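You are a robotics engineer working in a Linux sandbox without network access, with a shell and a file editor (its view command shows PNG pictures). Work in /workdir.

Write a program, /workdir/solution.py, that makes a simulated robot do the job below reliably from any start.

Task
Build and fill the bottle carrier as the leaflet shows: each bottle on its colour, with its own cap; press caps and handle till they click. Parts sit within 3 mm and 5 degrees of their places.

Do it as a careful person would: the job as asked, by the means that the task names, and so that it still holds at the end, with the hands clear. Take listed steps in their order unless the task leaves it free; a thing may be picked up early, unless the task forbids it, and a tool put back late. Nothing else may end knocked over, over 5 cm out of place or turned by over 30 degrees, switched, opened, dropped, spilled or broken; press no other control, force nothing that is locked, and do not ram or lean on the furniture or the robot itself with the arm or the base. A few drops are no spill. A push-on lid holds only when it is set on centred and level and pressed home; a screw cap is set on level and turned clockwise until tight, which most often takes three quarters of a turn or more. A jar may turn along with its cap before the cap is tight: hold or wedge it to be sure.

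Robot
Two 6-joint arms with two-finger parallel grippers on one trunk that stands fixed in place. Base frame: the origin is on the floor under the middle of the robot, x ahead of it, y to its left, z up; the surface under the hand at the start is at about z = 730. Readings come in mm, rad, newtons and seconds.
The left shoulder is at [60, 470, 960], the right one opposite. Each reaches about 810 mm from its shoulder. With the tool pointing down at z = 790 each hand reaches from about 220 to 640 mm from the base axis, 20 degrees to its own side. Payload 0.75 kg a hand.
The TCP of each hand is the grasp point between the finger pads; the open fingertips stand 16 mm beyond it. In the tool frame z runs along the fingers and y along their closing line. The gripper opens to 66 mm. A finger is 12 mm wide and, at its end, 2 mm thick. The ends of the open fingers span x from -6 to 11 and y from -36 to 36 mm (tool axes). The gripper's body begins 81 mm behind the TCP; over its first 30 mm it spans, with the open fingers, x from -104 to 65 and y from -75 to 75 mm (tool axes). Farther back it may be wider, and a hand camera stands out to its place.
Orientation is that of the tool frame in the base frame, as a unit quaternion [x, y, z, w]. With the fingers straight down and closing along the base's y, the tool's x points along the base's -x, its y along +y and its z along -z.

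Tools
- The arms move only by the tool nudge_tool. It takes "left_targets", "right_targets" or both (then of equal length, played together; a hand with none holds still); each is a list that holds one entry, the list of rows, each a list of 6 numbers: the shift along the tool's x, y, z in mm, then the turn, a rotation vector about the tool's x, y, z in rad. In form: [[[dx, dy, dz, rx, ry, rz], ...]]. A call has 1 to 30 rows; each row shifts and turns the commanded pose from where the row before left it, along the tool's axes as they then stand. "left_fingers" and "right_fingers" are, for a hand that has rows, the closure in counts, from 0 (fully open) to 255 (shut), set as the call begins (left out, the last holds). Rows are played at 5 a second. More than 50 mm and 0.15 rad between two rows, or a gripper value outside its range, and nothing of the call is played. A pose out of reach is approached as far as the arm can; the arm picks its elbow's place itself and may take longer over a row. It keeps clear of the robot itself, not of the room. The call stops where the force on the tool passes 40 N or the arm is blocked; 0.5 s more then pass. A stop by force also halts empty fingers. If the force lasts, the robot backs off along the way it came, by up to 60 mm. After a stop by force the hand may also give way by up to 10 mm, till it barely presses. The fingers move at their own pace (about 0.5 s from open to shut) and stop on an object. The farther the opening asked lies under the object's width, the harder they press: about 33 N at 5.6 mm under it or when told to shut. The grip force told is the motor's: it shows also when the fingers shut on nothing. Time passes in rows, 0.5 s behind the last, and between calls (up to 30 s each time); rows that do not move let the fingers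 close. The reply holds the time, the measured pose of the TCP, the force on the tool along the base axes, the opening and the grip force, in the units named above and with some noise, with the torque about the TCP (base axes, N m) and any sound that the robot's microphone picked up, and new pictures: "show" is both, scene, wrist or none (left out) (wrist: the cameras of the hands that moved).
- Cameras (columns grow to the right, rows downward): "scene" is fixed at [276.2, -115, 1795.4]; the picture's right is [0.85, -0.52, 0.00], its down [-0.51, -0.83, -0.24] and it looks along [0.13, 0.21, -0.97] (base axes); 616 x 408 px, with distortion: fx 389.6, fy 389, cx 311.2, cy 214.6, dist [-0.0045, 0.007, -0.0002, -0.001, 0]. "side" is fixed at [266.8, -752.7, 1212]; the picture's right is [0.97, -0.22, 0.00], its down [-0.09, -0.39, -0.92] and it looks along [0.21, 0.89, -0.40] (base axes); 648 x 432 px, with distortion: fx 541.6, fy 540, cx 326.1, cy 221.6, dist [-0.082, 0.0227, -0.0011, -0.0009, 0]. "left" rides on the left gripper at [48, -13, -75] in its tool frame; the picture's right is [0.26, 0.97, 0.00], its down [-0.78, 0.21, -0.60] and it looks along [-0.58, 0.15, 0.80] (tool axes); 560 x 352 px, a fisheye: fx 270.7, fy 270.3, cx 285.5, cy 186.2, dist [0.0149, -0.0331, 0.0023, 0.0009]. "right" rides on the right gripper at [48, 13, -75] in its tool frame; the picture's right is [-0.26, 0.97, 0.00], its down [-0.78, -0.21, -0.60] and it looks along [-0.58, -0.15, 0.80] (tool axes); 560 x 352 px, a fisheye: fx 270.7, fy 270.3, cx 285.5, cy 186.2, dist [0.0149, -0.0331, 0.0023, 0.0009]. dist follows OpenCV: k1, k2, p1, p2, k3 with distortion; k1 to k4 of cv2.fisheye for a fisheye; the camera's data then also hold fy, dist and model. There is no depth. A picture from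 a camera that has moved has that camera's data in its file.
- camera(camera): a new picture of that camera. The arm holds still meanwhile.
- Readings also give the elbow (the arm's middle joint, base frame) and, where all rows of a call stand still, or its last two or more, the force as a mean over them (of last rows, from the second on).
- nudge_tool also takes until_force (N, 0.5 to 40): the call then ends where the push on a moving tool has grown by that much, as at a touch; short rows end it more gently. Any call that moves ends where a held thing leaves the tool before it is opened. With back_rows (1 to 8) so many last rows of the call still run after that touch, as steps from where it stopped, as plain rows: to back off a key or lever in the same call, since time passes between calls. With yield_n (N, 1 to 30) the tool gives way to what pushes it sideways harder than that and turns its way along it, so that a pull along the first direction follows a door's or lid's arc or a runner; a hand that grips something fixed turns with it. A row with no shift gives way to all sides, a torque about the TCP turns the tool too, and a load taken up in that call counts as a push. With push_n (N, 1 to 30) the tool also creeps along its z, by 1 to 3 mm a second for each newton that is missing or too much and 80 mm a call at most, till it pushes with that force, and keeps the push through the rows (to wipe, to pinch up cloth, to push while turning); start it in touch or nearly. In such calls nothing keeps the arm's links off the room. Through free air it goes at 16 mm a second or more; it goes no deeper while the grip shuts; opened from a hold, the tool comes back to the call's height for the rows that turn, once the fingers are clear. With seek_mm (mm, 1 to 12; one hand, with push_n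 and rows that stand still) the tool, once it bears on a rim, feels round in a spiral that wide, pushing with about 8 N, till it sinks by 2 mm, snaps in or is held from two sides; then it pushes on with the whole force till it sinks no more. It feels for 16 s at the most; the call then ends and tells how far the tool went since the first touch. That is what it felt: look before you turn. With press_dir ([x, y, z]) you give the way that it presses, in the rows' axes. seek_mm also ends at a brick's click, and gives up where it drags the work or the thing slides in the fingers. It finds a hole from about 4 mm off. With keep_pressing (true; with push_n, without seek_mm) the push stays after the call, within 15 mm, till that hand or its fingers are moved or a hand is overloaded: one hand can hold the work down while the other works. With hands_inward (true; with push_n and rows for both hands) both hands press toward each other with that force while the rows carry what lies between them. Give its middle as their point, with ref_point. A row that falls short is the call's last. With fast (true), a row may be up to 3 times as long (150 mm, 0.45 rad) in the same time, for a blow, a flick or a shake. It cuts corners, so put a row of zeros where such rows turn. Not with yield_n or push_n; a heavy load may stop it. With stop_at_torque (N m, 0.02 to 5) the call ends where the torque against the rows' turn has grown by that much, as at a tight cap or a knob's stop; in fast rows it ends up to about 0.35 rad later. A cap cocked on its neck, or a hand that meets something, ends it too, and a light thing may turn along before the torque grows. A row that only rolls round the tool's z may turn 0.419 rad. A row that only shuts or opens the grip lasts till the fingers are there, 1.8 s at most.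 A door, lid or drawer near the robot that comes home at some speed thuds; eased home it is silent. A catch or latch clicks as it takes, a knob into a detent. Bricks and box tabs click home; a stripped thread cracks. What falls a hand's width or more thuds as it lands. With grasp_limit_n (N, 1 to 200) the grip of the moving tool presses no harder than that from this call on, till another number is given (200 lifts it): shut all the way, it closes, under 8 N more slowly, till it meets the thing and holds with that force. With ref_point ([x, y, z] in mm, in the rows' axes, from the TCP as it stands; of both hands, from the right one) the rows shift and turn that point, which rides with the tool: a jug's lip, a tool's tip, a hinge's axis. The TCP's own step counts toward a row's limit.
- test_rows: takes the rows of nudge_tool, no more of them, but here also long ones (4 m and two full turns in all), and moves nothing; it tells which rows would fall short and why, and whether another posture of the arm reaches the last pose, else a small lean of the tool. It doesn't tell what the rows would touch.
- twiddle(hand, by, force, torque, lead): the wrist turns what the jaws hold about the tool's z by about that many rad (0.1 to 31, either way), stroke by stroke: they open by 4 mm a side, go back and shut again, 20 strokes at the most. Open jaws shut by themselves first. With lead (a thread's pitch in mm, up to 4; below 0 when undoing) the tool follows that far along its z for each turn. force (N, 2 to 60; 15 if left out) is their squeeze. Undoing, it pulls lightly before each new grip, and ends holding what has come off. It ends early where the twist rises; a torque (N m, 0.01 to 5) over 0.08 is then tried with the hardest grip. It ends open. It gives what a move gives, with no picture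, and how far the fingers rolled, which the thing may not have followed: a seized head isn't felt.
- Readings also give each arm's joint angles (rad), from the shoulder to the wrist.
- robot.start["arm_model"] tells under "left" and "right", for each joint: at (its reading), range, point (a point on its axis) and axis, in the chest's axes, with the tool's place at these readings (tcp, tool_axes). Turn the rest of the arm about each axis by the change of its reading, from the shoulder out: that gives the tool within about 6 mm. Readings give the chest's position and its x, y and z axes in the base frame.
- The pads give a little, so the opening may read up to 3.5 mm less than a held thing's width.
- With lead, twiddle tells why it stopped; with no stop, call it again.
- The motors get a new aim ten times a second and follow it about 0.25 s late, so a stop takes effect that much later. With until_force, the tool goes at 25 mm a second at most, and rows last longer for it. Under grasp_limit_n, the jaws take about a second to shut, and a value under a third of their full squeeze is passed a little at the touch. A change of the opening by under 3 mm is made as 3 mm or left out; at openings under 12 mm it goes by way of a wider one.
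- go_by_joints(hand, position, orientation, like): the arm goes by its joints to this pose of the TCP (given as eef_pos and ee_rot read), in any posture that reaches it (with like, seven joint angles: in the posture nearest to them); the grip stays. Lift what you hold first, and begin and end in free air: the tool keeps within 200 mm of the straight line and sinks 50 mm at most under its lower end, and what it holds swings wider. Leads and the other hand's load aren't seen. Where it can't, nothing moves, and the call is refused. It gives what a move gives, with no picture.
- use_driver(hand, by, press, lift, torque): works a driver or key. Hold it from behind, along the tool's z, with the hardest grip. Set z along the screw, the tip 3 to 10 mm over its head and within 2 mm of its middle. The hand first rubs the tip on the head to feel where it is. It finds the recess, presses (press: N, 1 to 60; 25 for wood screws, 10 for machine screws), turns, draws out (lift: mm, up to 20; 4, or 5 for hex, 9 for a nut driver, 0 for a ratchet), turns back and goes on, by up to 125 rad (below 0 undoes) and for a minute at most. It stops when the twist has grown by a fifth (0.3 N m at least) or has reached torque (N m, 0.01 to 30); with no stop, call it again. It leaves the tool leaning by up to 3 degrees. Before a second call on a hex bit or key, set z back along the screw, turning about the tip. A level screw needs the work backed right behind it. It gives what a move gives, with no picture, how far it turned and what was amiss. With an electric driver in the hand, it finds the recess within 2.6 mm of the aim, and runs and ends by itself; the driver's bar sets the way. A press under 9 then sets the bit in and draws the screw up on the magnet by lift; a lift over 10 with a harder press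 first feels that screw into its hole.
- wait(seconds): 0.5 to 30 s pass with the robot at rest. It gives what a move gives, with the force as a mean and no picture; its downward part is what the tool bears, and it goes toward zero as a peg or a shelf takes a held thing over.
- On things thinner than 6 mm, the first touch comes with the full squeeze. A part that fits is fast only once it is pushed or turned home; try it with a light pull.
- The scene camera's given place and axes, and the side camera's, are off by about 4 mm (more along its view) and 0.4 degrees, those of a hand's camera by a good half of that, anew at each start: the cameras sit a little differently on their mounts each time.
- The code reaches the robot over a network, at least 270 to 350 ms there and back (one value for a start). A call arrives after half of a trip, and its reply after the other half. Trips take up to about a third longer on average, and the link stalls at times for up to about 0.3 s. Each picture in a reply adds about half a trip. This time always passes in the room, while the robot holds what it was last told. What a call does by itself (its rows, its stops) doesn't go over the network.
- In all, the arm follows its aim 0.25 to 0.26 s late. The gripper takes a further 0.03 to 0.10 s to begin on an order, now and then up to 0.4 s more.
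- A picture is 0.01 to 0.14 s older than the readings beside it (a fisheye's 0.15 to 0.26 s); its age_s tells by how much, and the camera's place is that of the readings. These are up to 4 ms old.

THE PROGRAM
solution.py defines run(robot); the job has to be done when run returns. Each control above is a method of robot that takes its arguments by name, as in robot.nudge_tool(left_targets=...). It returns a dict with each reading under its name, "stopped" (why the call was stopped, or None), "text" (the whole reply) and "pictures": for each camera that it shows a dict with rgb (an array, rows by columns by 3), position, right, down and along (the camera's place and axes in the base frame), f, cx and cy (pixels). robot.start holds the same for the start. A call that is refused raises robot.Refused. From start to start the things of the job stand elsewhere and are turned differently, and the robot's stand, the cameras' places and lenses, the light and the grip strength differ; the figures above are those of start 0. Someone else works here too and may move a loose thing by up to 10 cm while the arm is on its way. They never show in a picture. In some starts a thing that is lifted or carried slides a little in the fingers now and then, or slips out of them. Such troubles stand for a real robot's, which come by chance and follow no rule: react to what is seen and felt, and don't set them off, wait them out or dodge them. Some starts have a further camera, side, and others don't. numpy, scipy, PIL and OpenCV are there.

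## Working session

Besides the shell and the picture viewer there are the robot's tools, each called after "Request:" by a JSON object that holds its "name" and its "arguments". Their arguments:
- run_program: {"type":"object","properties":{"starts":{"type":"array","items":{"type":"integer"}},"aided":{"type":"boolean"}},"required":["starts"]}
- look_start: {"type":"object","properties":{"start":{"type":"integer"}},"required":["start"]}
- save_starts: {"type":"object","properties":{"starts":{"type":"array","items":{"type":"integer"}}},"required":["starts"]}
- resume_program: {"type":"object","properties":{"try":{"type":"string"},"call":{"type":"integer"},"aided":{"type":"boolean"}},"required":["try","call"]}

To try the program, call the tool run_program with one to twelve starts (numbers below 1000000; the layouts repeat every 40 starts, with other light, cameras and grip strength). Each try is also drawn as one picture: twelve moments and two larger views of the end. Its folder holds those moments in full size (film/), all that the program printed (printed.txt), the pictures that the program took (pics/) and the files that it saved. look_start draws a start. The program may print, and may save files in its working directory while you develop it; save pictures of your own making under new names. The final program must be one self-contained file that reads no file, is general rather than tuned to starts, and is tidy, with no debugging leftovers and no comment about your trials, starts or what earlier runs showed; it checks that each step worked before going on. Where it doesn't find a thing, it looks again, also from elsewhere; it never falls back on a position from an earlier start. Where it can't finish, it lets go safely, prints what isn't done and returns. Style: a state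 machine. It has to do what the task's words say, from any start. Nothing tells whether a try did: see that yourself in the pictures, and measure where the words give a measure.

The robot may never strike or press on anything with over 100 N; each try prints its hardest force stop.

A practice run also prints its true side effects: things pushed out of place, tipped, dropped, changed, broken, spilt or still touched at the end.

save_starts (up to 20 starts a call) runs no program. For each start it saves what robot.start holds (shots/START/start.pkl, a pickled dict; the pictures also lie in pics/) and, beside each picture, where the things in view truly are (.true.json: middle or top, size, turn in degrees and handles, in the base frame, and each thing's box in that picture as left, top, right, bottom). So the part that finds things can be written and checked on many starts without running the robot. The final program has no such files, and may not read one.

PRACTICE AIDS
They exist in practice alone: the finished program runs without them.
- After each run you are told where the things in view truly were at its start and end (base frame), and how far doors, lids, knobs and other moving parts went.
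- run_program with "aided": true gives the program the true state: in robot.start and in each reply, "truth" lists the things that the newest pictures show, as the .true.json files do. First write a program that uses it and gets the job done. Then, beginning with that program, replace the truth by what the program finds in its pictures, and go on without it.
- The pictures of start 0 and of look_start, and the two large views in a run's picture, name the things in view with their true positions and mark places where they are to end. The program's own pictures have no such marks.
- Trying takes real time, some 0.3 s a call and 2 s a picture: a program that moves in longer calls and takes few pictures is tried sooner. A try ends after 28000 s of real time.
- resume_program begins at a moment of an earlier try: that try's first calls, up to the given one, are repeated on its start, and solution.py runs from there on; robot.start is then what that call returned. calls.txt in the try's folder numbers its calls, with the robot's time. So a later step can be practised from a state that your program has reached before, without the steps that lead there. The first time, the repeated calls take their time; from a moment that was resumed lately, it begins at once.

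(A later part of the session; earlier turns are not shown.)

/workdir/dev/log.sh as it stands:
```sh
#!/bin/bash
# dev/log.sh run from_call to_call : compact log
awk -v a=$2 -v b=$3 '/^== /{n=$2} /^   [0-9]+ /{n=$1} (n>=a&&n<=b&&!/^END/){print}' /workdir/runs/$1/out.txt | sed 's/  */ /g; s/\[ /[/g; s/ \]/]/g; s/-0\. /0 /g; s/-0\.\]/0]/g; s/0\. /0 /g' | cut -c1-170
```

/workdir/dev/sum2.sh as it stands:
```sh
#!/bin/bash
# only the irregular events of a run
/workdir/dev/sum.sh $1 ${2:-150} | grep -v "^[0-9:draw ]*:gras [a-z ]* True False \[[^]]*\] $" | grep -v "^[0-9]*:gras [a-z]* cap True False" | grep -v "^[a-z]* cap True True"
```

Request:
{"name": "run_program", "arguments": {"starts": [11,12,13,14,15,16,17,18,19,20,21,22], "aided": true}}

```text
start 11: the program ran to its end; ended at 1295 s after 696 calls; force stops 0; side effects: none; picture: runs/028_start11/film.png
truly, at the start (base frame, mm): plywood carrier base middle [634.0, 115.0, 755.0], turned -95.0 degrees; long divider middle [572.0, -185.0, 766.0], turned -90.0 degrees; short divider middle [517.0, -140.0, 766.0], turned -90.0 degrees; short divider middle [462.0, -139.0, 766.0], turned -90.0 degrees; picnic name plate middle [486.0, -263.0, 765.0], turned -90.0 degrees; red juice bottle middle [575.0, 375.0, 789.0], turned -90.0 degrees; orange juice bottle middle [652.0, 451.0, 789.0], turned -90.0 degrees; yellow juice bottle middle [575.0, 299.0, 789.0], turned -90.0 degrees; green juice bottle middle [652.0, 299.0, 789.0], turned -90.0 degrees; blue juice bottle middle [575.0, 451.0, 789.0], turned -90.0 degrees; purple juice bottle middle [652.0, 375.0, 789.0], turned -90.0 degrees; red juice cap middle [513.0, 287.0, 744.0], turned -90.0 degrees; orange juice cap middle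 [358.0, 319.0, 738.0], turned -175.0 degrees; yellow juice cap middle [440.0, 519.0, 738.0], turned 126.0 degrees; green juice cap middle [465.0, 463.0, 744.0], turned -90.0 degrees; blue juice cap middle [513.0, 357.0, 744.0], turned -90.0 degrees
truly, at the end (base frame, mm): plywood carrier base middle [311.0, 31.0, 755.0], turned -88.0 degrees; long divider middle [315.0, 31.0, 767.0], turned -88.0 degrees; short divider middle [314.0, 63.0, 767.0], turned -178.0 degrees; short divider middle [315.0, -1.0, 767.0], turned -178.0 degrees; picnic name plate middle [241.0, 30.0, 771.0], turned -88.0 degrees; red juice bottle middle [346.0, 96.0, 790.0], turned -133.0 degrees; orange juice bottle middle [348.0, 31.0, 790.0], turned -133.0 degrees; yellow juice bottle middle [350.0, -31.0, 790.0], turned -134.0 degrees; green juice bottle middle [280.0, 94.0, 790.0], turned -133.0 degrees; blue juice bottle middle [282.0, 31.0, 790.0], turned -134.0 degrees; purple juice bottle middle [285.0, -34.0, 790.0], turned -149.0 degrees; red juice cap middle [346.0, 96.0, 842.0], turned -74.0 degrees; orange juice cap middle [348.0, 31.0, 842.0], turned 172.0 degrees; yellow juice cap middle [350.0, -31.0, 842.0], turned -8.0 degrees; green juice cap middle [280.0, 94.0, 842.0], turned -138.0 degrees; blue juice cap middle [282.0, 31.0, 842.0], turned -150.0 degrees

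start 12: the program ran to its end; ended at 1256 s after 690 calls; force stops 0; side effects: none; picture: runs/028_start12/film.png
truly, at the start (base frame, mm): plywood carrier base middle [496.0, -13.0, 755.0], turned 2.0 degrees; long divider middle [583.0, -297.0, 766.0], turned -95.0 degrees; short divider middle [532.0, -247.0, 766.0], turned -95.0 degrees; short divider middle [478.0, -243.0, 766.0], turned -95.0 degrees; picnic name plate middle [492.0, -367.0, 765.0], turned -95.0 degrees; red juice bottle middle [575.0, 275.0, 789.0], turned -90.0 degrees; orange juice bottle middle [652.0, 351.0, 789.0], turned -90.0 degrees; yellow juice bottle middle [575.0, 199.0, 789.0], turned -90.0 degrees; green juice bottle middle [652.0, 199.0, 789.0], turned -90.0 degrees; blue juice bottle middle [575.0, 351.0, 789.0], turned -90.0 degrees; purple juice bottle middle [652.0, 275.0, 789.0], turned -90.0 degrees; red juice cap middle [513.0, 187.0, 744.0], turned -90.0 degrees; orange juice cap middle [384.0, 135.0, 738.0], turned -31.0 degrees; yellow juice cap middle [513.0, 327.0, 744.0], turned -90.0 degrees; green juice cap middle [429.0, 424.0, 738.0], turned -97.0 degrees; blue juice cap middle [456.0, 356.0, 744.0], turned -121.0 degrees
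truly, at the end (base frame, mm): plywood carrier base middle [321.0, -4.0, 755.0], turned 87.0 degrees; long divider middle [317.0, -4.0, 767.0], turned -93.0 degrees; short divider middle [315.0, -36.0, 767.0], turned 177.0 degrees; short divider middle [318.0, 28.0, 767.0], turned 177.0 degrees; picnic name plate middle [392.0, -8.0, 771.0], turned 87.0 degrees; red juice bottle middle [281.0, -66.0, 790.0], turned -153.0 degrees; orange juice bottle middle [284.0, -2.0, 790.0], turned -137.0 degrees; yellow juice bottle middle [288.0, 61.0, 790.0], turned -92.0 degrees; green juice bottle middle [347.0, -69.0, 790.0], turned -151.0 degrees; blue juice bottle middle [350.0, -6.0, 790.0], turned -122.0 degrees; purple juice bottle middle [354.0, 59.0, 790.0], turned 133.0 degrees; red juice cap middle [281.0, -66.0, 842.0], turned -93.0 degrees; orange juice cap middle [284.0, -2.0, 842.0], turned -35.0 degrees; yellow juice cap middle [288.0, 61.0, 842.0], turned -137.0 degrees; green juice cap middle [347.0, -69.0, 842.0], turned 127.0 degrees; blue juice cap middle [350.0, -6.0, 842.0], turned -152.0 degrees

start 13: the program ran to its end; ended at 1373 s after 754 calls; force stops 0; side effects: none; picture: runs/028_start13/film.png
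truly, at the start (base frame, mm): plywood carrier base middle [509.0, 8.0, 755.0], turned -71.0 degrees; long divider middle [515.0, -290.0, 766.0], turned -93.0 degrees; short divider middle [462.0, -242.0, 766.0], turned -93.0 degrees; short divider middle [407.0, -239.0, 766.0], turned -93.0 degrees; picnic name plate middle [425.0, -363.0, 765.0], turned -93.0 degrees; red juice bottle middle [539.0, 294.0, 789.0], turned -91.0 degrees; orange juice bottle middle [617.0, 369.0, 789.0], turned -91.0 degrees; yellow juice bottle middle [538.0, 218.0, 789.0], turned -91.0 degrees; green juice bottle middle [615.0, 217.0, 789.0], turned -91.0 degrees; blue juice bottle middle [540.0, 370.0, 789.0], turned -91.0 degrees; purple juice bottle middle [616.0, 293.0, 789.0], turned -91.0 degrees; red juice cap middle [476.0, 207.0, 744.0], turned -91.0 degrees; orange juice cap middle [285.0, 212.0, 738.0], turned 137.0 degrees; yellow juice cap middle [478.0, 347.0, 744.0], turned -91.0 degrees; green juice cap middle [430.0, 383.0, 744.0], turned -91.0 degrees; blue juice cap middle [454.0, 278.0, 744.0], turned 93.0 degrees
truly, at the end (base frame, mm): plywood carrier base middle [304.0, 26.0, 755.0], turned -87.0 degrees; long divider middle [308.0, 26.0, 767.0], turned -88.0 degrees; short divider middle [307.0, 58.0, 767.0], turned -177.0 degrees; short divider middle [309.0, -6.0, 767.0], turned -177.0 degrees; picnic name plate middle [234.0, 22.0, 771.0], turned -88.0 degrees; red juice bottle middle [338.0, 90.0, 790.0], turned -118.0 degrees; orange juice bottle middle [342.0, 27.0, 790.0], turned -147.0 degrees; yellow juice bottle middle [344.0, -38.0, 790.0], turned -88.0 degrees; green juice bottle middle [273.0, 88.0, 790.0], turned -88.0 degrees; blue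 juice bottle middle [275.0, 24.0, 790.0], turned -118.0 degrees; purple juice bottle middle [277.0, -41.0, 790.0], turned -164.0 degrees; red juice cap middle [338.0, 90.0, 842.0], turned -73.0 degrees; orange juice cap middle [342.0, 27.0, 842.0], turned 111.0 degrees; yellow juice cap middle [344.0, -38.0, 842.0], turned -88.0 degrees; green juice cap middle [273.0, 88.0, 842.0], turned 152.0 degrees; blue juice cap middle [275.0, 24.0, 842.0], turned 68.0 degrees

start 14: the program ran to its end; ended at 1336 s after 711 calls; force stops 0; side effects: none; picture: runs/028_start14/film.png
truly, at the start (base frame, mm): plywood carrier base middle [511.0, 8.0, 755.0], turned -15.0 degrees; long divider middle [576.0, -277.0, 766.0], turned -85.0 degrees; short divider middle [517.0, -237.0, 766.0], turned -85.0 degrees; short divider middle [462.0, -242.0, 766.0], turned -85.0 degrees; picnic name plate middle [498.0, -362.0, 765.0], turned -85.0 degrees; red juice bottle middle [575.0, 275.0, 789.0], turned -90.0 degrees; orange juice bottle middle [652.0, 351.0, 789.0], turned -90.0 degrees; yellow juice bottle middle [575.0, 199.0, 789.0], turned -90.0 degrees; green juice bottle middle [652.0, 199.0, 789.0], turned -90.0 degrees; blue juice bottle middle [575.0, 351.0, 789.0], turned -90.0 degrees; purple juice bottle middle [652.0, 275.0, 789.0], turned -90.0 degrees; red juice cap middle [513.0, 187.0, 744.0], turned -90.0 degrees; orange juice cap middle [372.0, 190.0, 738.0], turned -163.0 degrees; yellow juice cap middle [428.0, 414.0, 738.0], turned 179.0 degrees; green juice cap middle [453.0, 353.0, 744.0], turned 116.0 degrees; blue juice cap middle [513.0, 257.0, 744.0], turned -90.0 degrees
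truly, at the end (base frame, mm): plywood carrier base middle [309.0, 25.0, 755.0], turned -88.0 degrees; long divider middle [314.0, 25.0, 767.0], turned -88.0 degrees; short divider middle [313.0, 57.0, 767.0], turned -178.0 degrees; short divider middle [314.0, -7.0, 767.0], turned -178.0 degrees; picnic name plate middle [240.0, 23.0, 771.0], turned -88.0 degrees; red juice bottle middle [345.0, 90.0, 790.0], turned -103.0 degrees; orange juice bottle middle [347.0, 26.0, 790.0], turned -118.0 degrees; yellow juice bottle middle [350.0, -39.0, 790.0], turned -88.0 degrees; green juice bottle middle [279.0, 87.0, 790.0], turned -103.0 degrees; blue juice bottle middle [280.0, 23.0, 790.0], turned -118.0 degrees; purple juice bottle middle [282.0, -40.0, 790.0], turned -149.0 degrees; red juice cap middle [345.0, 90.0, 842.0], turned -58.0 degrees; orange juice cap middle [347.0, 26.0, 842.0], turned -176.0 degrees; yellow juice cap middle [350.0, -39.0, 842.0], turned -162.0 degrees; green juice cap middle [279.0, 87.0, 842.0], turned 75.0 degrees; blue juice cap middle [280.0, 23.0, 842.0], turned -131.0 degrees

start 15: the program ran to its end; ended at 1357 s after 744 calls; force stops 0; side effects: none; picture: runs/028_start15/film.png
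truly, at the start (base frame, mm): plywood carrier base middle [494.0, 21.0, 755.0], turned 175.0 degrees; long divider middle [586.0, -261.0, 766.0], turned -91.0 degrees; short divider middle [532.0, -215.0, 766.0], turned -91.0 degrees; short divider middle [477.0, -214.0, 766.0], turned -91.0 degrees; picnic name plate middle [499.0, -337.0, 765.0], turned -91.0 degrees; red juice bottle middle [587.0, 279.0, 789.0], turned -92.0 degrees; orange juice bottle middle [666.0, 352.0, 789.0], turned -92.0 degrees; yellow juice bottle middle [585.0, 203.0, 789.0], turned -92.0 degrees; green juice bottle middle [662.0, 201.0, 789.0], turned -92.0 degrees; blue juice bottle middle [585.0, 365.0, 789.0], turned -8.0 degrees; purple juice bottle middle [664.0, 276.0, 789.0], turned -92.0 degrees; red juice cap middle [522.0, 192.0, 744.0], turned -92.0 degrees; orange juice cap middle [367.0, 178.0, 738.0], turned 60.0 degrees; yellow juice cap middle [526.0, 332.0, 744.0], turned -92.0 degrees; green juice cap middle [479.0, 370.0, 744.0], turned -92.0 degrees; blue juice cap middle [524.0, 262.0, 744.0], turned -92.0 degrees
truly, at the end (base frame, mm): plywood carrier base middle [321.0, 20.0, 755.0], turned 93.0 degrees; long divider middle [317.0, 20.0, 767.0], turned -87.0 degrees; short divider middle [318.0, -13.0, 767.0], turned -177.0 degrees; short divider middle [314.0, 52.0, 767.0], turned -177.0 degrees; picnic name plate middle [393.0, 24.0, 771.0], turned 93.0 degrees; red juice bottle middle [288.0, -46.0, 790.0], turned -133.0 degrees; orange juice bottle middle [285.0, 18.0, 790.0], turned -132.0 degrees; yellow juice bottle middle [282.0, 81.0, 790.0], turned -88.0 degrees; green juice bottle middle [353.0, -43.0, 790.0], turned 166.0 degrees; blue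 juice bottle middle [351.0, 20.0, 790.0], turned -34.0 degrees; purple juice bottle middle [347.0, 86.0, 790.0], turned 136.0 degrees; red juice cap middle [288.0, -46.0, 842.0], turned -103.0 degrees; orange juice cap middle [285.0, 18.0, 842.0], turned 48.0 degrees; yellow juice cap middle [282.0, 81.0, 842.0], turned -133.0 degrees; green juice cap middle [353.0, -43.0, 842.0], turned 121.0 degrees; blue juice cap middle [351.0, 20.0, 842.0], turned -118.0 degrees

start 16: the program ran to its end; ended at 1130 s after 575 calls; force stops 0; side effects: none; picture: runs/028_start16/film.png
truly, at the start (base frame, mm): plywood carrier base middle [461.0, 15.0, 755.0], turned 26.0 degrees; long divider middle [588.0, -301.0, 766.0], turned -96.0 degrees; short divider middle [538.0, -250.0, 766.0], turned -96.0 degrees; short divider middle [483.0, -244.0, 766.0], turned -96.0 degrees; picnic name plate middle [495.0, -369.0, 765.0], turned -96.0 degrees; red juice bottle middle [580.0, 292.0, 789.0], turned -87.0 degrees; orange juice bottle middle [653.0, 372.0, 789.0], turned -87.0 degrees; yellow juice bottle middle [584.0, 216.0, 789.0], turned -87.0 degrees; green juice bottle middle [661.0, 221.0, 789.0], turned -87.0 degrees; blue juice bottle middle [576.0, 368.0, 789.0], turned -87.0 degrees; purple juice bottle middle [657.0, 296.0, 789.0], turned -87.0 degrees; red juice cap middle [523.0, 201.0, 744.0], turned -87.0 degrees; orange juice cap middle [455.0, 294.0, 744.0], turned -120.0 degrees; yellow juice cap middle [515.0, 341.0, 744.0], turned -87.0 degrees; green juice cap middle [465.0, 374.0, 744.0], turned -87.0 degrees; blue juice cap middle [519.0, 271.0, 744.0], turned -87.0 degrees
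truly, at the end (base frame, mm):

start 17: the program ran to its end; ended at 1285 s after 730 calls; force stops 0; side effects: none; picture: runs/028_start17/film.png
truly, at the start (base frame, mm): plywood carrier base middle [490.0, 109.0, 755.0], turned 144.0 degrees; long divider middle [580.0, -185.0, 766.0], turned -90.0 degrees; short divider middle [525.0, -140.0, 766.0], turned -90.0 degrees; short divider middle [470.0, -140.0, 766.0], turned -90.0 degrees; picnic name plate middle [495.0, -263.0, 765.0], turned -90.0 degrees; red juice bottle middle [577.0, 382.0, 789.0], turned -91.0 degrees; orange juice bottle middle [656.0, 456.0, 789.0], turned -91.0 degrees; yellow juice bottle middle [575.0, 306.0, 789.0], turned -91.0 degrees; green juice bottle middle [652.0, 304.0, 789.0], turned -91.0 degrees; blue juice bottle middle [585.0, 473.0, 789.0], turned -4.0 degrees; purple juice bottle middle [654.0, 380.0, 789.0], turned -91.0 degrees; red juice cap middle [513.0, 296.0, 744.0], turned -91.0 degrees; orange juice cap middle [466.0, 333.0, 744.0], turned -91.0 degrees; yellow juice cap middle [516.0, 436.0, 744.0], turned -91.0 degrees; green juice cap middle [469.0, 473.0, 744.0], turned -91.0 degrees; blue juice cap middle [514.0, 366.0, 744.0], turned -91.0 degrees
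truly, at the end (base frame, mm): plywood carrier base middle [322.0, 34.0, 755.0], turned 94.0 degrees; long divider middle [318.0, 34.0, 767.0], turned -86.0 degrees; short divider middle [320.0, 1.0, 767.0], turned -176.0 degrees; short divider middle [315.0, 65.0, 767.0], turned -176.0 degrees; picnic name plate middle [392.0, 39.0, 771.0], turned 94.0 degrees; red juice bottle middle [290.0, -34.0, 790.0], turned -132.0 degrees; orange juice bottle middle [286.0, 30.0, 790.0], turned -146.0 degrees; yellow juice bottle middle [281.0, 95.0, 790.0], turned -106.0 degrees; green juice bottle middle [357.0, -29.0, 790.0], turned -146.0 degrees; blue juice bottle middle [350.0, 35.0, 790.0], turned -44.0 degrees; purple juice bottle middle [348.0, 99.0, 790.0], turned 139.0 degrees; red juice cap middle [290.0, -34.0, 842.0], turned -101.0 degrees; orange juice cap middle [286.0, 30.0, 842.0], turned -129.0 degrees; yellow juice cap middle [281.0, 95.0, 842.0], turned -159.0 degrees; green juice cap middle [357.0, -29.0, 842.0], turned 154.0 degrees; blue juice cap middle [350.0, 35.0, 842.0], turned -118.0 degrees

start 18: the program ran to its end; ended at 1395 s after 808 calls; force stops 0; side effects: none; picture: runs/028_start18/film.png
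truly, at the start (base frame, mm): plywood carrier base middle [559.0, 108.0, 755.0], turned -95.0 degrees; long divider middle [580.0, -185.0, 766.0], turned -90.0 degrees; short divider middle [525.0, -140.0, 766.0], turned -90.0 degrees; short divider middle [470.0, -140.0, 766.0], turned -90.0 degrees; picnic name plate middle [495.0, -263.0, 765.0], turned -90.0 degrees; red juice bottle middle [576.0, 383.0, 789.0], turned -90.0 degrees; orange juice bottle middle [653.0, 460.0, 789.0], turned -90.0 degrees; yellow juice bottle middle [577.0, 307.0, 789.0], turned -90.0 degrees; green juice bottle middle [654.0, 308.0, 789.0], turned -90.0 degrees; blue juice bottle middle [576.0, 459.0, 789.0], turned -90.0 degrees; purple juice bottle middle [653.0, 384.0, 789.0], turned -90.0 degrees; red juice cap middle [515.0, 295.0, 744.0], turned -90.0 degrees; orange juice cap middle [369.0, 325.0, 738.0], turned 80.0 degrees; yellow juice cap middle [514.0, 435.0, 744.0], turned -90.0 degrees; green juice cap middle [466.0, 471.0, 744.0], turned -90.0 degrees; blue juice cap middle [514.0, 365.0, 744.0], turned -90.0 degrees
truly, at the end (base frame, mm): plywood carrier base middle [311.0, 34.0, 755.0], turned -88.0 degrees; long divider middle [315.0, 34.0, 767.0], turned -88.0 degrees; short divider middle [314.0, 66.0, 767.0], turned -178.0 degrees; short divider middle [316.0, 1.0, 767.0], turned -178.0 degrees; picnic name plate middle [240.0, 31.0, 771.0], turned -87.0 degrees; red juice bottle middle [345.0, 97.0, 790.0], turned -118.0 degrees; orange juice bottle middle [349.0, 35.0, 790.0], turned -132.0 degrees; yellow juice bottle middle [351.0, -29.0, 790.0], turned -133.0 degrees; green juice bottle middle [280.0, 97.0, 790.0], turned -133.0 degrees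; blue juice bottle middle [281.0, 32.0, 790.0], turned -133.0 degrees; purple juice bottle middle [282.0, -31.0, 790.0], turned -147.0 degrees; red juice cap middle [345.0, 97.0, 842.0], turned -88.0 degrees; orange juice cap middle [349.0, 35.0, 842.0], turned 38.0 degrees; yellow juice cap middle [351.0, -29.0, 842.0], turned -133.0 degrees; green juice cap middle [280.0, 97.0, 842.0], turned 122.0 degrees; blue juice cap middle [281.0, 32.0, 842.0], turned -149.0 degrees

start 19: the program ran to its end; ended at 1244 s after 675 calls; force stops 0; side effects: none; picture: runs/028_start19/film.png
truly, at the start (base frame, mm): plywood carrier base middle [577.0, 72.0, 755.0], turned -166.0 degrees; long divider middle [580.0, -185.0, 766.0], turned -90.0 degrees; short divider middle [525.0, -140.0, 766.0], turned -90.0 degrees; short divider middle [470.0, -140.0, 766.0], turned -90.0 degrees; picnic name plate middle [495.0, -263.0, 765.0], turned -90.0 degrees; red juice bottle middle [575.0, 375.0, 789.0], turned -90.0 degrees; orange juice bottle middle [652.0, 451.0, 789.0], turned -90.0 degrees; yellow juice bottle middle [575.0, 299.0, 789.0], turned -90.0 degrees; green juice bottle middle [652.0, 299.0, 789.0], turned -90.0 degrees; blue juice bottle middle [575.0, 451.0, 789.0], turned -90.0 degrees; purple juice bottle middle [652.0, 375.0, 789.0], turned -90.0 degrees; red juice cap middle [513.0, 287.0, 744.0], turned -90.0 degrees; orange juice cap middle [467.0, 235.0, 738.0], turned -176.0 degrees; yellow juice cap middle [513.0, 427.0, 744.0], turned -90.0 degrees; green juice cap middle [462.0, 430.0, 744.0], turned 82.0 degrees; blue juice cap middle [513.0, 357.0, 744.0], turned -90.0 degrees
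truly, at the end (base frame, mm): plywood carrier base middle [308.0, 39.0, 755.0], turned -90.0 degrees; long divider middle [312.0, 39.0, 767.0], turned -90.0 degrees; short divider middle [313.0, 71.0, 767.0], turned 180.0 degrees; short divider middle [313.0, 6.0, 767.0], turned -180.0 degrees; picnic name plate middle [238.0, 39.0, 771.0], turned -90.0 degrees; red juice bottle middle [346.0, 104.0, 790.0], turned -120.0 degrees; orange juice bottle middle [345.0, 37.0, 790.0], turned -151.0 degrees; yellow juice bottle middle [345.0, -24.0, 790.0], turned -105.0 degrees; green juice bottle middle [279.0, 104.0, 790.0], turned -135.0 degrees; blue juice bottle middle [279.0, 38.0, 790.0], turned -135.0 degrees; purple juice bottle middle [279.0, -26.0, 790.0], turned -150.0 degrees; red juice cap middle [346.0, 104.0, 842.0], turned -74.0 degrees; orange juice cap middle [345.0, 37.0, 842.0], turned -161.0 degrees; yellow juice cap middle [345.0, -24.0, 842.0], turned -133.0 degrees; green juice cap middle [279.0, 104.0, 842.0], turned 37.0 degrees; blue juice cap middle [279.0, 38.0, 842.0], turned -149.0 degrees

start 20: the program ran to its end; ended at 1231 s after 692 calls; force stops 0; side effects: none; picture: runs/028_start20/film.png
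truly, at the start (base frame, mm): plywood carrier base middle [538.0, 132.0, 755.0], turned 176.0 degrees; long divider middle [569.0, -185.0, 766.0], turned -90.0 degrees; short divider middle [514.0, -141.0, 766.0], turned -90.0 degrees; short divider middle [459.0, -141.0, 766.0], turned -90.0 degrees; picnic name plate middle [484.0, -264.0, 765.0], turned -90.0 degrees; red juice bottle middle [584.0, 394.0, 789.0], turned -87.0 degrees; orange juice bottle middle [657.0, 474.0, 789.0], turned -87.0 degrees; yellow juice bottle middle [587.0, 318.0, 789.0], turned -87.0 degrees; green juice bottle middle [664.0, 322.0, 789.0], turned -87.0 degrees; blue juice bottle middle [580.0, 470.0, 789.0], turned -87.0 degrees; purple juice bottle middle [661.0, 398.0, 789.0], turned -87.0 degrees; red juice cap middle [526.0, 303.0, 744.0], turned -87.0 degrees; orange juice cap middle [331.0, 291.0, 738.0], turned 53.0 degrees; yellow juice cap middle [519.0, 443.0, 744.0], turned -87.0 degrees; green juice cap middle [470.0, 477.0, 744.0], turned -87.0 degrees; blue juice cap middle [523.0, 373.0, 744.0], turned -87.0 degrees
truly, at the end (base frame, mm): plywood carrier base middle [304.0, 31.0, 755.0], turned 91.0 degrees; long divider middle [300.0, 31.0, 767.0], turned -89.0 degrees; short divider middle [301.0, -1.0, 767.0], turned -179.0 degrees; short divider middle [298.0, 63.0, 767.0], turned -179.0 degrees; picnic name plate middle [374.0, 33.0, 771.0], turned 91.0 degrees; red juice bottle middle [268.0, -35.0, 790.0], turned -132.0 degrees; orange juice bottle middle [267.0, 30.0, 790.0], turned -146.0 degrees; yellow juice bottle middle [265.0, 95.0, 790.0], turned -131.0 degrees; green juice bottle middle [335.0, -32.0, 790.0], turned -146.0 degrees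; blue juice bottle middle [333.0, 32.0, 790.0], turned -131.0 degrees; purple juice bottle middle [332.0, 95.0, 790.0], turned 139.0 degrees; red juice cap middle [268.0, -35.0, 842.0], turned -102.0 degrees; orange juice cap middle [267.0, 30.0, 842.0], turned 24.0 degrees; yellow juice cap middle [265.0, 95.0, 842.0], turned -161.0 degrees; green juice cap middle [335.0, -32.0, 842.0], turned -86.0 degrees; blue juice cap middle [333.0, 32.0, 842.0], turned -117.0 degrees

start 21: the program ran to its end; ended at 1217 s after 658 calls; force stops 0; side effects: none; picture: runs/028_start21/film.png
truly, at the start (base frame, mm): plywood carrier base middle [550.0, 7.0, 755.0], turned -89.0 degrees; long divider middle [569.0, -291.0, 766.0], turned -97.0 degrees; short divider middle [520.0, -239.0, 766.0], turned -97.0 degrees; short divider middle [466.0, -232.0, 766.0], turned -97.0 degrees; picnic name plate middle [475.0, -357.0, 765.0], turned -97.0 degrees; red juice bottle middle [588.0, 285.0, 789.0], turned -96.0 degrees; orange juice bottle middle [672.0, 353.0, 789.0], turned -96.0 degrees; yellow juice bottle middle [580.0, 209.0, 789.0], turned -96.0 degrees; green juice bottle middle [657.0, 202.0, 789.0], turned -96.0 degrees; blue juice bottle middle [595.0, 361.0, 789.0], turned -96.0 degrees; purple juice bottle middle [664.0, 277.0, 789.0], turned -96.0 degrees; red juice cap middle [517.0, 203.0, 744.0], turned -96.0 degrees; orange juice cap middle [330.0, 287.0, 738.0], turned 110.0 degrees; yellow juice cap middle [531.0, 343.0, 744.0], turned -96.0 degrees; green juice cap middle [477.0, 333.0, 744.0], turned 67.0 degrees; blue juice cap middle [524.0, 273.0, 744.0], turned -96.0 degrees
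truly, at the end (base frame, mm): plywood carrier base middle [308.0, 30.0, 755.0], turned -87.0 degrees; long divider middle [312.0, 31.0, 767.0], turned -87.0 degrees; short divider middle [311.0, 63.0, 767.0], turned -177.0 degrees; short divider middle [313.0, -2.0, 767.0], turned -178.0 degrees; picnic name plate middle [238.0, 27.0, 771.0], turned -86.0 degrees; red juice bottle middle [344.0, 94.0, 790.0], turned -123.0 degrees; orange juice bottle middle [345.0, 33.0, 790.0], turned -123.0 degrees; yellow juice bottle middle [348.0, -32.0, 790.0], turned -123.0 degrees; green juice bottle middle [277.0, 94.0, 790.0], turned -124.0 degrees; blue juice bottle middle [279.0, 31.0, 790.0], turned -139.0 degrees; purple juice bottle middle [282.0, -35.0, 790.0], turned -138.0 degrees; red juice cap middle [344.0, 94.0, 842.0], turned -79.0 degrees; orange juice cap middle [345.0, 33.0, 842.0], turned 76.0 degrees; yellow juice cap middle [348.0, -32.0, 842.0], turned -135.0 degrees; green juice cap middle [277.0, 94.0, 842.0], turned 23.0 degrees; blue juice cap middle [279.0, 31.0, 842.0], turned -154.0 degrees

start 22: the program ran to its end; ended at 1258 s after 702 calls; force stops 0; side effects: none; picture: runs/028_start22/film.png
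truly, at the start (base frame, mm): plywood carrier base middle [520.0, -7.0, 755.0], turned 140.0 degrees; long divider middle [580.0, -285.0, 766.0], turned -90.0 degrees; short divider middle [525.0, -240.0, 766.0], turned -90.0 degrees; short divider middle [470.0, -240.0, 766.0], turned -90.0 degrees; picnic name plate middle [495.0, -363.0, 765.0], turned -90.0 degrees; red juice bottle middle [588.0, 277.0, 789.0], turned -94.0 degrees; orange juice bottle middle [671.0, 347.0, 789.0], turned -94.0 degrees; yellow juice bottle middle [582.0, 202.0, 789.0], turned -94.0 degrees; green juice bottle middle [659.0, 196.0, 789.0], turned -94.0 degrees; blue juice bottle middle [594.0, 353.0, 789.0], turned -94.0 degrees; purple juice bottle middle [665.0, 272.0, 789.0], turned -94.0 degrees; red juice cap middle [520.0, 194.0, 744.0], turned -94.0 degrees; orange juice cap middle [475.0, 234.0, 744.0], turned -94.0 degrees; yellow juice cap middle [530.0, 334.0, 744.0], turned -94.0 degrees; green juice cap middle [485.0, 373.0, 744.0], turned -94.0 degrees; blue juice cap middle [525.0, 264.0, 744.0], turned -94.0 degrees
truly, at the end (base frame, mm): plywood carrier base middle [328.0, 30.0, 755.0], turned 96.0 degrees; long divider middle [324.0, 29.0, 767.0], turned -84.0 degrees; short divider middle [328.0, -3.0, 767.0], turned -174.0 degrees; short divider middle [321.0, 61.0, 767.0], turned -174.0 degrees; picnic name plate middle [399.0, 37.0, 771.0], turned 95.0 degrees; red juice bottle middle [298.0, -37.0, 790.0], turned -117.0 degrees; orange juice bottle middle [291.0, 25.0, 790.0], turned -133.0 degrees; yellow juice bottle middle [284.0, 92.0, 790.0], turned -88.0 degrees; green juice bottle middle [363.0, -31.0, 790.0], turned -102.0 degrees;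 blue juice bottle middle [356.0, 32.0, 790.0], turned -117.0 degrees; purple juice bottle middle [350.0, 97.0, 790.0], turned 137.0 degrees; red juice cap middle [298.0, -37.0, 842.0], turned -88.0 degrees; orange juice cap middle [291.0, 25.0, 842.0], turned -134.0 degrees; yellow juice cap middle [284.0, 92.0, 842.0], turned -133.0 degrees; green juice cap middle [363.0, -31.0, 842.0], turned 122.0 degrees; blue juice cap middle [356.0, 32.0, 842.0], turned -133.0 degrees
```

```bash
cd /workdir; for s in 11 12 13 14 15 16 17 18 19 20 21 22; do echo "--- $s"; dev/sum2.sh 028_start$s; cat runs/028_start$s/printed.txt | head -5; done; cat dev/sum.sh
```

```text
--- 11
498:gras grasp: the green cap has moved
505:reco 507:loca 511:gras green cap True False [0. 0. 0.9 0.1 1.4 -0.] [0.1 0.6 -0.]
630:insp 637:gras handle True False [-0.6 0 0.9 -0.2 0.1 -0.4] 
handle True True [0. 0. 0. 0. 0 -0.] 
684:insp 694:fini The carrier is built and filled.
== 696 report handle t=1295 real=1422 cpu=111
--- 12
407:gras grasp: the orange cap has moved
413:reco 415:loca 419:gras orange cap True False [0 0. 1.1 -0.7 1.6 0.] [0.6 -0.6 0.]
629:insp 636:gras handle True False [-0.3 -0.4 0.7 -0.2 0.2 -0.2] 
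handle True True [0 0. 0. 0. 0 0.] 
681:insp 689:fini The carrier is built and filled.
== 690 report handle t=1255 real=1380 cpu=108
--- 13
232:gras release: the left arm did not get where it was sent
260:reco 263:loca 265:gras purple bottle True False [-0.2 -0.6 0. 0. 0 0.] 
287:gras orange bottle False False [1.7 -0.1 0 0. 0. 0.] 
687:insp 694:gras handle True False [-1.3 0 1.8 0.1 0.3 -0.] 
handle True True [0 0. 0. 0 0. 0.] 
745:insp 753:fini The carrier is built and filled.
== 754 report handle t=1373 real=1505 cpu=128
--- 14
644:insp 651:gras handle True False [-0.5 0.4 1.5 0.1 0.2 -0.1] 
handle True True [0. 0. 0. 0. 0. -0.] 
699:insp 709:fini The carrier is built and filled.
== 711 report handle t=1336 real=1429 cpu=109
--- 15
296:gras yellow bottle False False [-1.7 -0.6 0. 0 0 -0.] 
661:insp 668:gras green bottle True False [-0.2 0.5 0. 0 0 -0.] 
686:insp 693:gras handle True False [-0.1 -0.3 0.9 -0.1 0.2 -0.2] 
handle True True [0 0. 0. 0. 0. -0.] 
733:insp 742:fini The carrier is built and filled.
== 744 report handle t=1357 real=1500 cpu=132
--- 16
368:gras grasp: the red cap has moved
374:reco 376:loca 380:gras red cap True False [0.1 0.1 1. 0.6 1. -0.] [0 1.5 0.]
458:gras release: the yellow cap is not where it was left
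496:reco 496:loca 508:gras grasp: the yellow cap has moved
512:reco 512:loca 515:gras grasp: the yellow cap has moved
519:reco 519:loca 530:gras grasp: the yellow cap has moved
534:reco 534:loca 545:gras grasp: the yellow cap has moved
549:reco 549:loca 560:gras grasp: the yellow cap has moved
564:reco 564:loca 567:gras grasp: the yellow cap has moved
571:reco 571:loca 574:fini not done: yellow cap, green cap, blue cap, purple cap, handle
== 575 report yellow cap t=1130 real=1208 cpu=107
--- 17
229:gras purple bottle False False [0.5 -1.5 0. 0 0. 0.] 
433:gras grasp: the orange cap has moved
440:reco 442:loca 446:gras orange cap True False [-0.1 -0.3 1.2 -0.1 1.8 0.] [-0.7 -0.9 0.]
651:insp 658:gras handle True False [0.2 0.2 0.6 0.3 0.1 -0.1] 
handle True True [0. 0. 0. 0 0. 0.] 
719:insp 728:fini The carrier is built and filled.
== 730 report handle t=1285 real=1442 cpu=115
--- 18
123:gras short divider False False [2.7 0.1 8.9 0.3 -0.6 0.1] 
short divider False False [1. -1.1 7.5 0.8 -0.1 -0.1] 
short divider False False [0.3 -1.6 7.1 0.8 0.2 -0.1] 
186:gras short divider False False [11.7 1.1 31.3 0.4 -11.3 0.5] 
742:insp 749:gras handle True False [-0.6 -0.3 0.5 -0.3 0. -0.1] 
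handle True True [0. 0. 0. 0 0 0.] 
796:insp 806:fini The carrier is built and filled.
== 808 report handle t=1395 real=1534 cpu=117
--- 19
607:insp 614:gras handle True False [-0.2 0.8 1. 0.1 -0.2 -0.2] 
handle True True [0 0. 0. 0. 0 0.] 
665:insp 674:fini The carrier is built and filled.
== 675 report handle t=1244 real=1386 cpu=109
--- 20
633:insp 640:gras handle True False [0.4 0.8 0.8 0.4 -0.1 0.1] 
handle True True [0 0. 0. 0. 0. -0.] 
682:insp 691:fini The carrier is built and filled.
== 692 report handle t=1230 real=1375 cpu=112
--- 21
579:gras grasp: the purple cap has moved
585:reco 587:loca 591:gras grasp: the purple cap has moved
597:reco 599:loca 602:gras grasp: the purple cap has moved
608:reco 610:loca 613:gras grasp: the purple cap has moved
619:reco 621:loca 624:gras grasp: the purple cap has moved
630:reco 632:loca 635:gras grasp: the purple cap has moved
641:reco 643:loca 646:gras grasp: the purple cap has moved
652:reco 654:loca 657:fini not done: purple cap, handle
== 658 report purple cap t=1216 real=1325 cpu=103
--- 22
639:insp 646:gras handle True False [0.7 -0.3 1.5 0 -0.5 0.1] 
handle True True [0 0. 0. 0. 0 0.] 
690:insp 700:fini The carrier is built and filled.
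== 702 report handle t=1258 real=1406 cpu=106
#!/bin/bash
# dev/sum.sh run : states only, with setbacks and checks
grep -v "^ \|^END" /workdir/runs/$1/out.txt | awk '/^== /{ if($3=="grasp"||$3=="recover"||$3=="locate"||$3=="inspect"||$3=="finish"||$3=="draw") printf "%s:%s ",$2,substr($3,1,4); last=$0; next} {print}END{print last}' | sed 's/  */ /g; s/\[ /[/g; s/ \]/]/g; s/-0\. /0 /g; s/CHECK //' | cut -c1-${2:-150}
```

```bash
cd /workdir && cat dev/brief.sh; awk '/^== 458 /,/^== 515 /' runs/028_start16/out.txt | cut -c1-200 | head -150
```

```text
#!/bin/bash
# dev/brief.sh run from to : moves and texts only, plus observations of the current part
/workdir/dev/log.sh $1 $2 $3 | awk '/^== /{k=($5 ~ /^t=/) ? $4 : $4" "$5; print $1,$2,$3,$4,$5; next} /^ obs /{ if (index($0,"obs " k)==0) next; if (prev==$2 $3 $4) next; prev=$2 $3 $4} {print}' | sed 's/ t[0-9]* to//; s/\. / /g; s/\.\]/]/g' | cut -c1-${4:-130}
== 458 check orange cap t=889 real=986 cpu=82
CHECK orange cap True True [-0.  -0.1 -0.   0.   0.   0. ] [-1.1  0.5  0. ]
== 458 choose orange cap t=889 real=986 cpu=82
== 458 grasp yellow cap t=889 real=986 cpu=82
   460 l fingers 54 w 51.8 F 0.1
   461 l t899 to [514. 336. 831.] err [-0.1 -0.   0.6] 0.2d F [ 1. -1.  2.] 
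      obs green cap 0462l q=0.86 [ 0.   0.1 -0.   0.   0.  -0. ]
      obs blue cap 0462l q=1.00 [-0.1 -0.   0.   0.  -0.   0. ]
      obs yellow cap 0462l q=0.87 [-0.   0.2 -0.1 -0.  -0.  -0. ]
   463 l t902 to [514. 337. 778.] err [0.3 0.1 0.4] 0.1d F [ 1. -1.  1.] 
      obs green cap 0464l q=0.86 [-0. -0.  0. -0.  0.  0.]
      obs yellow cap 0464l q=0.84 [-0.5  0.1 -0.  -0.  -0.  -0. ]
   465 l t904 to [513. 337. 756.] err [-0.9  0.6  0.5] 0.1d F [-1.  1.  2.] 
   466 l fingers 254 w 33.4 F 31.9
   467 l t907 to [513. 337. 796.] err [-0.2  1.   1.2] 0.2d F [ 1. -0. -2.] 
== 467 carry yellow cap t=907 real=999 cpu=83
   468 l t912 to [297.  61. 899.] err [-2.2 -2.7  0.7] 0.2d F [-1.  1. -0.] 
      obs orange bottle 0470l q=1.00 [-0.  0.  0. -0.  0. -0.]
      obs purple bottle 0470l q=0.88 [ 0.1 -0.1 -0.  -0.  -0.   0. ]
      obs green bottle 0470l q=0.82 [ 0.  0.  0. -0. -0.  0.]
      obs blue cap 0470l q=1.00 [ 0. -0. -0.  0.  0. -0.]
      obs green bottle 0471r q=0.83 [ 0.   0.1  0.  -0.  -0.   0. ]
      obs red bottle 0471r q=0.97 [-0.  0.  0. -0.  0. -0.]
      obs blue bottle 0471r q=0.79 [ 0. -0.  0.  0. -0. -0.]
      obs name plate 0471r q=0.89 [-0. -0. -0. -0.  0.  0.]
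      obs yellow bottle 0470l+0471r q=0.86 [-0.1 -0.1  0.   0.   0.   0. ]
      obs yellow cap 0470l+0471r q=0.95 [ 0.9  0.2 -0.4  0.3  0.6  0. ]
   472 l t917 to [284.  87. 876.] err [-0.   0.1 -0.7] 0.1d F [ 3. -4. -1.]  [-0.   0.1 21.3]
      obs blue bottle 0473l q=0.82 [-0.  0.  0.  0.  0.  0.]
      obs green bottle 0473l q=0.85 [ 0. -0. -0. -0.  0. -0.]
      obs blue cap 0473l q=1.00 [ 0. -0. -0.  0.  0.  0.]
      obs green bottle 0474r q=0.85 [ 0. -0.  0.  0. -0.  0.]
      obs red bottle 0474r q=0.88 [ 0. -0. -0.  0.  0.  0.]
      obs blue bottle 0474r q=0.75 [ 0. -0.  0.  0. -0. -0.]
      obs name plate 0474r q=0.89 [-0. -0. -0. -0. -0.  0.]
      obs yellow bottle 0473l+0474r q=0.52 [-0.3 -0.2 -0.  -0.   0.   0. ]
      obs yellow bottle 0473l+0474r q=0.64 [-0.4 -2.5 -0.  -0.  -0.  -0. ]
      obs yellow bottle 0473l+0474r q=0.82 [ 0.9 -5.4 -0.  -0.  -0.  -0. ]
      obs yellow cap 0473l+0474r q=0.94 [-0.   0.   0.1  0.   0.2  0. ]
== 474 insert yellow cap t=917 real=1017 cpu=85
   475 l t920 to [284.  81. 871.] err [1.4 1.3 0.2] 0.4d F [-1.  4.  1.]  [ 1.3  1.3 17.2]
   476 l t921 to [284.  81. 871.] err [ 1.2 -1.1 -0.3] 0.4d F [-2.  4. -0.]  [ 1.2 -1.  16.7]
   477 l t922 to [284.  81. 871.] err [-1.  -0.3 -0.4] 0.4d F [-2.  3.  1.]  [-1.  -0.4 16.6]
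   478 l t923 to [284.  81. 871.] err [-1.3  0.1 -0.5] 0.5d F [-2.  2. -0.]  [-1.4  0.  16.5]
   479 l t924 to [284.  81. 871.] err [ 1.5 -1.5 -0.4] 0.5d F [-1. -0.  2.]  [ 1.6 -1.4 16.6]
   480 l t925 to [284.  81. 871.] err [-0.1  1.6 -0.4] 0.5d F [-1.  3. -0.]  [-0.2  1.7 16.6]
   481 l t926 to [284.  81. 871.] err [-0.6 -0.7 -0.7] 0.5d F [-1.  2.  1.]  [-0.6 -0.7 16.3]
   482 l t927 to [284.  81. 868.] err [ 1.9 -2.4  2.8] 0.7d F [ 0. -1.  1.]  [ 2.  -2.3 16.3]
   483 l t928 to [284.  81. 876.] err [ 0.2  0.5 -0.6] 0.2d F [ 0. -1. -3.]  [ 0.2  0.5 21.4]
== 483 insert yellow cap t=928 real=1028 cpu=85
   484 l t929 to [284.  81. 871.] err [ 2.2 -2.   1.2] 0.7d F [-0.  2.  1.]  [ 2.3 -1.9 18.1]
   485 l t930 to [284.  81. 871.] err [-0.2  0.3  0.7] 0.4d F [0. 1. 0.]  [-0.2  0.3 17.7]
   486 l t931 to [284.  81. 868.] err [-1.8  2.7 -2.2] 0.6d F [-2.  2.  1.]  [-1.9  2.6 11.3]
   487 l t932 to [284.  81. 865.] err [-0.8  1.3 -1.8] 0.4d F [-1.  2.  2.]  [-0.9  1.2  8.7]
   488 l t934 to [284.  81. 862.] err [-0.   0.4  0.9] 0.3d F [-1.  1.  6.]  [-0.1  0.4  8.4]
   489 l t934 to [284.  81. 859.] err [ 0.6 -0.9  4.1] 0.4d F [-2.  2.  9.]  [ 0.6 -0.8  8.6]
   490 l t936 to [284.  81. 859.] err [ 2.1 -3.   3.7] 1.0d F [ 1. -2. 16.] 4 [ 2.3 -3.   8.1]
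   491 l t937 to [284.  81. 859.] err [ 1.8 -2.5  3.4] 0.9d F [-2.  2. 15.] 8 [ 2.  -2.4  7.9]
   492 l t938 to [284.  81. 862.] err [ 0.8 -1.8 -0.2] 0.6d F [ 1. -1.  8.]  [ 0.9 -1.8  7.8]
== 492 release yellow cap t=938 real=1042 cpu=85
   493 l fingers 74 w 46.4 F 0.0
   494 l t942 to [285.  79. 922.] err [-0.5  1.1 -0.9] 0.2d F [ 1. -0. -4.] 
      obs orange bottle 0495l q=0.96 [-0.  -0.1  0.   0.  -0.   0. ]
      obs purple bottle 0495l q=0.94 [-0.1 -0.1  0.  -0.   0.   0. ]
      obs blue bottle 0495l q=0.87 [-0.  0. -0. -0.  0. -0.]
      obs green bottle 0495l q=0.76 [ 0.  0. -0. -0.  0. -0.]
      obs green bottle 0496r q=0.83 [ 0.  0.  0.  0. -0.  0.]
      obs red bottle 0496r q=0.94 [-0.  0. -0. -0.  0. -0.]
      obs blue bottle 0496r q=0.82 [ 0. -0.  0.  0. -0. -0.]
      obs name plate 0496r q=0.87 [-0. -0. -0. -0.  0.  0.]
      obs carrier 0495l+0496r q=0.89 [-0.1  0.1  0.   0.  -0.  -0. ]
      obs yellow bottle 0495l+0496r q=0.38 REJ 
      obs yellow bottle 0495l+0496r q=0.43 REJ 
      obs yellow cap 0495l+0496r q=0.29 REJ 
      obs yellow cap 0495l+0496r q=0.29 REJ 
      obs yellow cap 0495l+0496r q=0.53 [ -6.3   1.1 -14.6   2.2  -1.1   0.3]
      obs yellow cap 0495l+0496r q=0.33 REJ 
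release: the yellow cap is not where it was left
== 496 recover yellow cap t=942 real=1051 cpu=87
== 496 locate yellow cap t=942 real=1051 cpu=87
   497 r t949 to [ 300. -330. 1000.] err [0.3 0.9 0.7] 0.1d F [3. 0. 1.] 
   498 l t951 to [271. 126. 993.] err [ 0.  -0.2 -0.5] 0.3d F [ 1. -0. -2.] 
   499 l fingers 0 w 65.9 F 0.0
      obs yellow cap 0500l q=0.38 REJ 
      obs yellow cap 0500l q=0.47 [-16.1   1.2  -0.6  -0.3   0.    0. ]
      obs yellow cap 0500l q=0.82 [ 2.7  7.3 -0.   0.  -0.   0. ]
      obs yellow cap 0500l q=0.52 REJ 
      obs green cap 0500l q=0.96 [-0.  -0.1 -0.  -0.   0.   0. ]
      obs blue cap 0500l q=1.00 [ 0. -0. -0. -0.  0. -0.]
      obs purple cap 0500l q=0.98 [ 0.1 -0.1  0.   0.  -0.  -0. ]
      obs yellow cap 0500l q=0.36 REJ 
   501 l t958 to [181. 110. 972.] err [ 1.2 -0.3 -1.2] 0.2d F [ 1. -5.  0.] 
      obs yellow cap 0502l q=0.44 REJ 
      obs yellow cap 0502l q=0.38 REJ 
      obs yellow cap 0502l q=0.92 [14.8  6.9  0.   0.  -0.   0. ]
      obs yellow cap 0502l q=0.00 REJ 
      obs blue cap 0502l q=1.00 [ 0.1 -0.1 -0.  -0.   0.  -0. ]
      obs purple cap 0502l q=1.00 [ 0.1 -0.  -0.  -0.   0.  -0. ]
      obs yellow cap 0502l q=0.46 [-1.3 -0.1 -0.5 -0.1 -0.2  0. ]
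   503 l t965 to [461. 327. 993.] err [-0.8 -0.5 -0.5] 0.2d F [-5.  2. -1.] 
      obs name plate 0504l q=0.86 [-0.1 -0.2 -0.   0.  -0.  -0.1]
      obs green cap 0504l q=1.00 [-0.1 -0.2  0.   0.   0.   0. ]
      obs blue cap 0504l q=1.00 [-0.2 -0.1  0.   0.  -0.  -0. ]
   505 l t970 to [401. 258. 972.] err [ 0.4 -0.1 -0.6] 0.1d F [ 5. -3.  0.] 
      obs green cap 0506l q=0.96 [ 0.   0.1 -0.  -0.   0.  -0. ]
      obs blue cap 0506l q=1.00 [ 0.1  0.1 -0.   0.   0.  -0. ]
   507 l t976 to [335.  45. 993.] err [0.9 0.4 0.3] 0.1d F [-5.  6. -2.] 
      obs long divider 0508l q=1.00 [ 0.1 -0.1  0.   0.   0.   0.1]
      obs short divider 0508l q=0.93 [ 0.  -0.1 -0.   0.  -0.   0. ]
      obs name plate 0508l q=0.93 [ 0.2  0.2 -0.   0.   0.  -0. ]
      obs handle 0508l q=0.81 [ 0.2 -0.1  0.  -0.1 -0.   0. ]
      obs yellow cap 0508l q=0.60 [ 0.4  0.4 -0.4 -0.4 -0.3 -0. ]
      obs yellow cap 0508l q=0.61 [-0.   9.1 -0.2 -0.1 -0.1 -0. ]
      obs blue cap 0508l q=1.00 [ 0.  -0.1 -0.  -0.   0.  -0. ]
      obs yellow cap 0508l q=0.60 [ 0.  -0.  -0.2 -0.2 -0.2 -0. ]
== 508 choose yellow cap t=976 real=1078 cpu=89
== 508 grasp yellow cap t=976 real=1079 cpu=90
   510 l fingers 74 w 47.0 F 0.2
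   511 l t984 to [286.  79. 936.] err [ 0.5  1.3 -0.1] 0.4d F [ 3. -4.  1.] 
      obs yellow bottle 0512l q=0.29 REJ 
      obs orange bottle 0512l q=0.96 [ 0.  -0.1  0.   0.   0.   0. ]
      obs purple bottle 0512l q=0.87 [-0.  -0.1  0.  -0.   0.   0. ]
      obs blue bottle 0512l q=0.88 [-0.  0. -0. -0.  0.  0.]
      obs yellow cap 0512l q=0.42 REJ 
      obs yellow cap 0512l q=0.45 [-16.    5.8   0.5  -0.    0.2   0. ]
      obs yellow cap 0512l q=0.44 REJ 
grasp: the yellow cap has moved
== 512 recover yellow cap t=984 real=1084 cpu=90
== 512 locate yellow cap t=984 real=1084 cpu=90
   513 l t987 to [272. 126. 993.] err [-0.2  1.3 -0.4] 0.1d F [ 2. -4.  0.] 
   514 l fingers 0 w 65.9 F 0.1
      obs yellow cap 0515l q=0.46 [ 0.  -0.4  0.6  0.  -0.   0. ]
      obs yellow cap 0515l q=0.53 [-6.4  7.8 -0.5 -0.   0.1  0. ]
      obs yellow cap 0515l q=0.80 [-3.3  3.8  0.  -0.  -0.   0. ]
      obs yellow cap 0515l q=0.51 REJ 
      obs green cap 0515l q=0.96 [-0.  -0.1 -0.   0.   0.   0. ]
      obs blue cap 0515l q=1.00 [ 0.1 -0.1 -0.   0.   0.  -0. ]
      obs purple cap 0515l q=0.98 [-0.  -0.1  0.   0.   0.  -0. ]
      obs yellow cap 0515l q=0.56 [-0.  -0.7  1.   0.   0.   0. ]
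== 515 choose yellow cap t=989 real=1090 cpu=91
```

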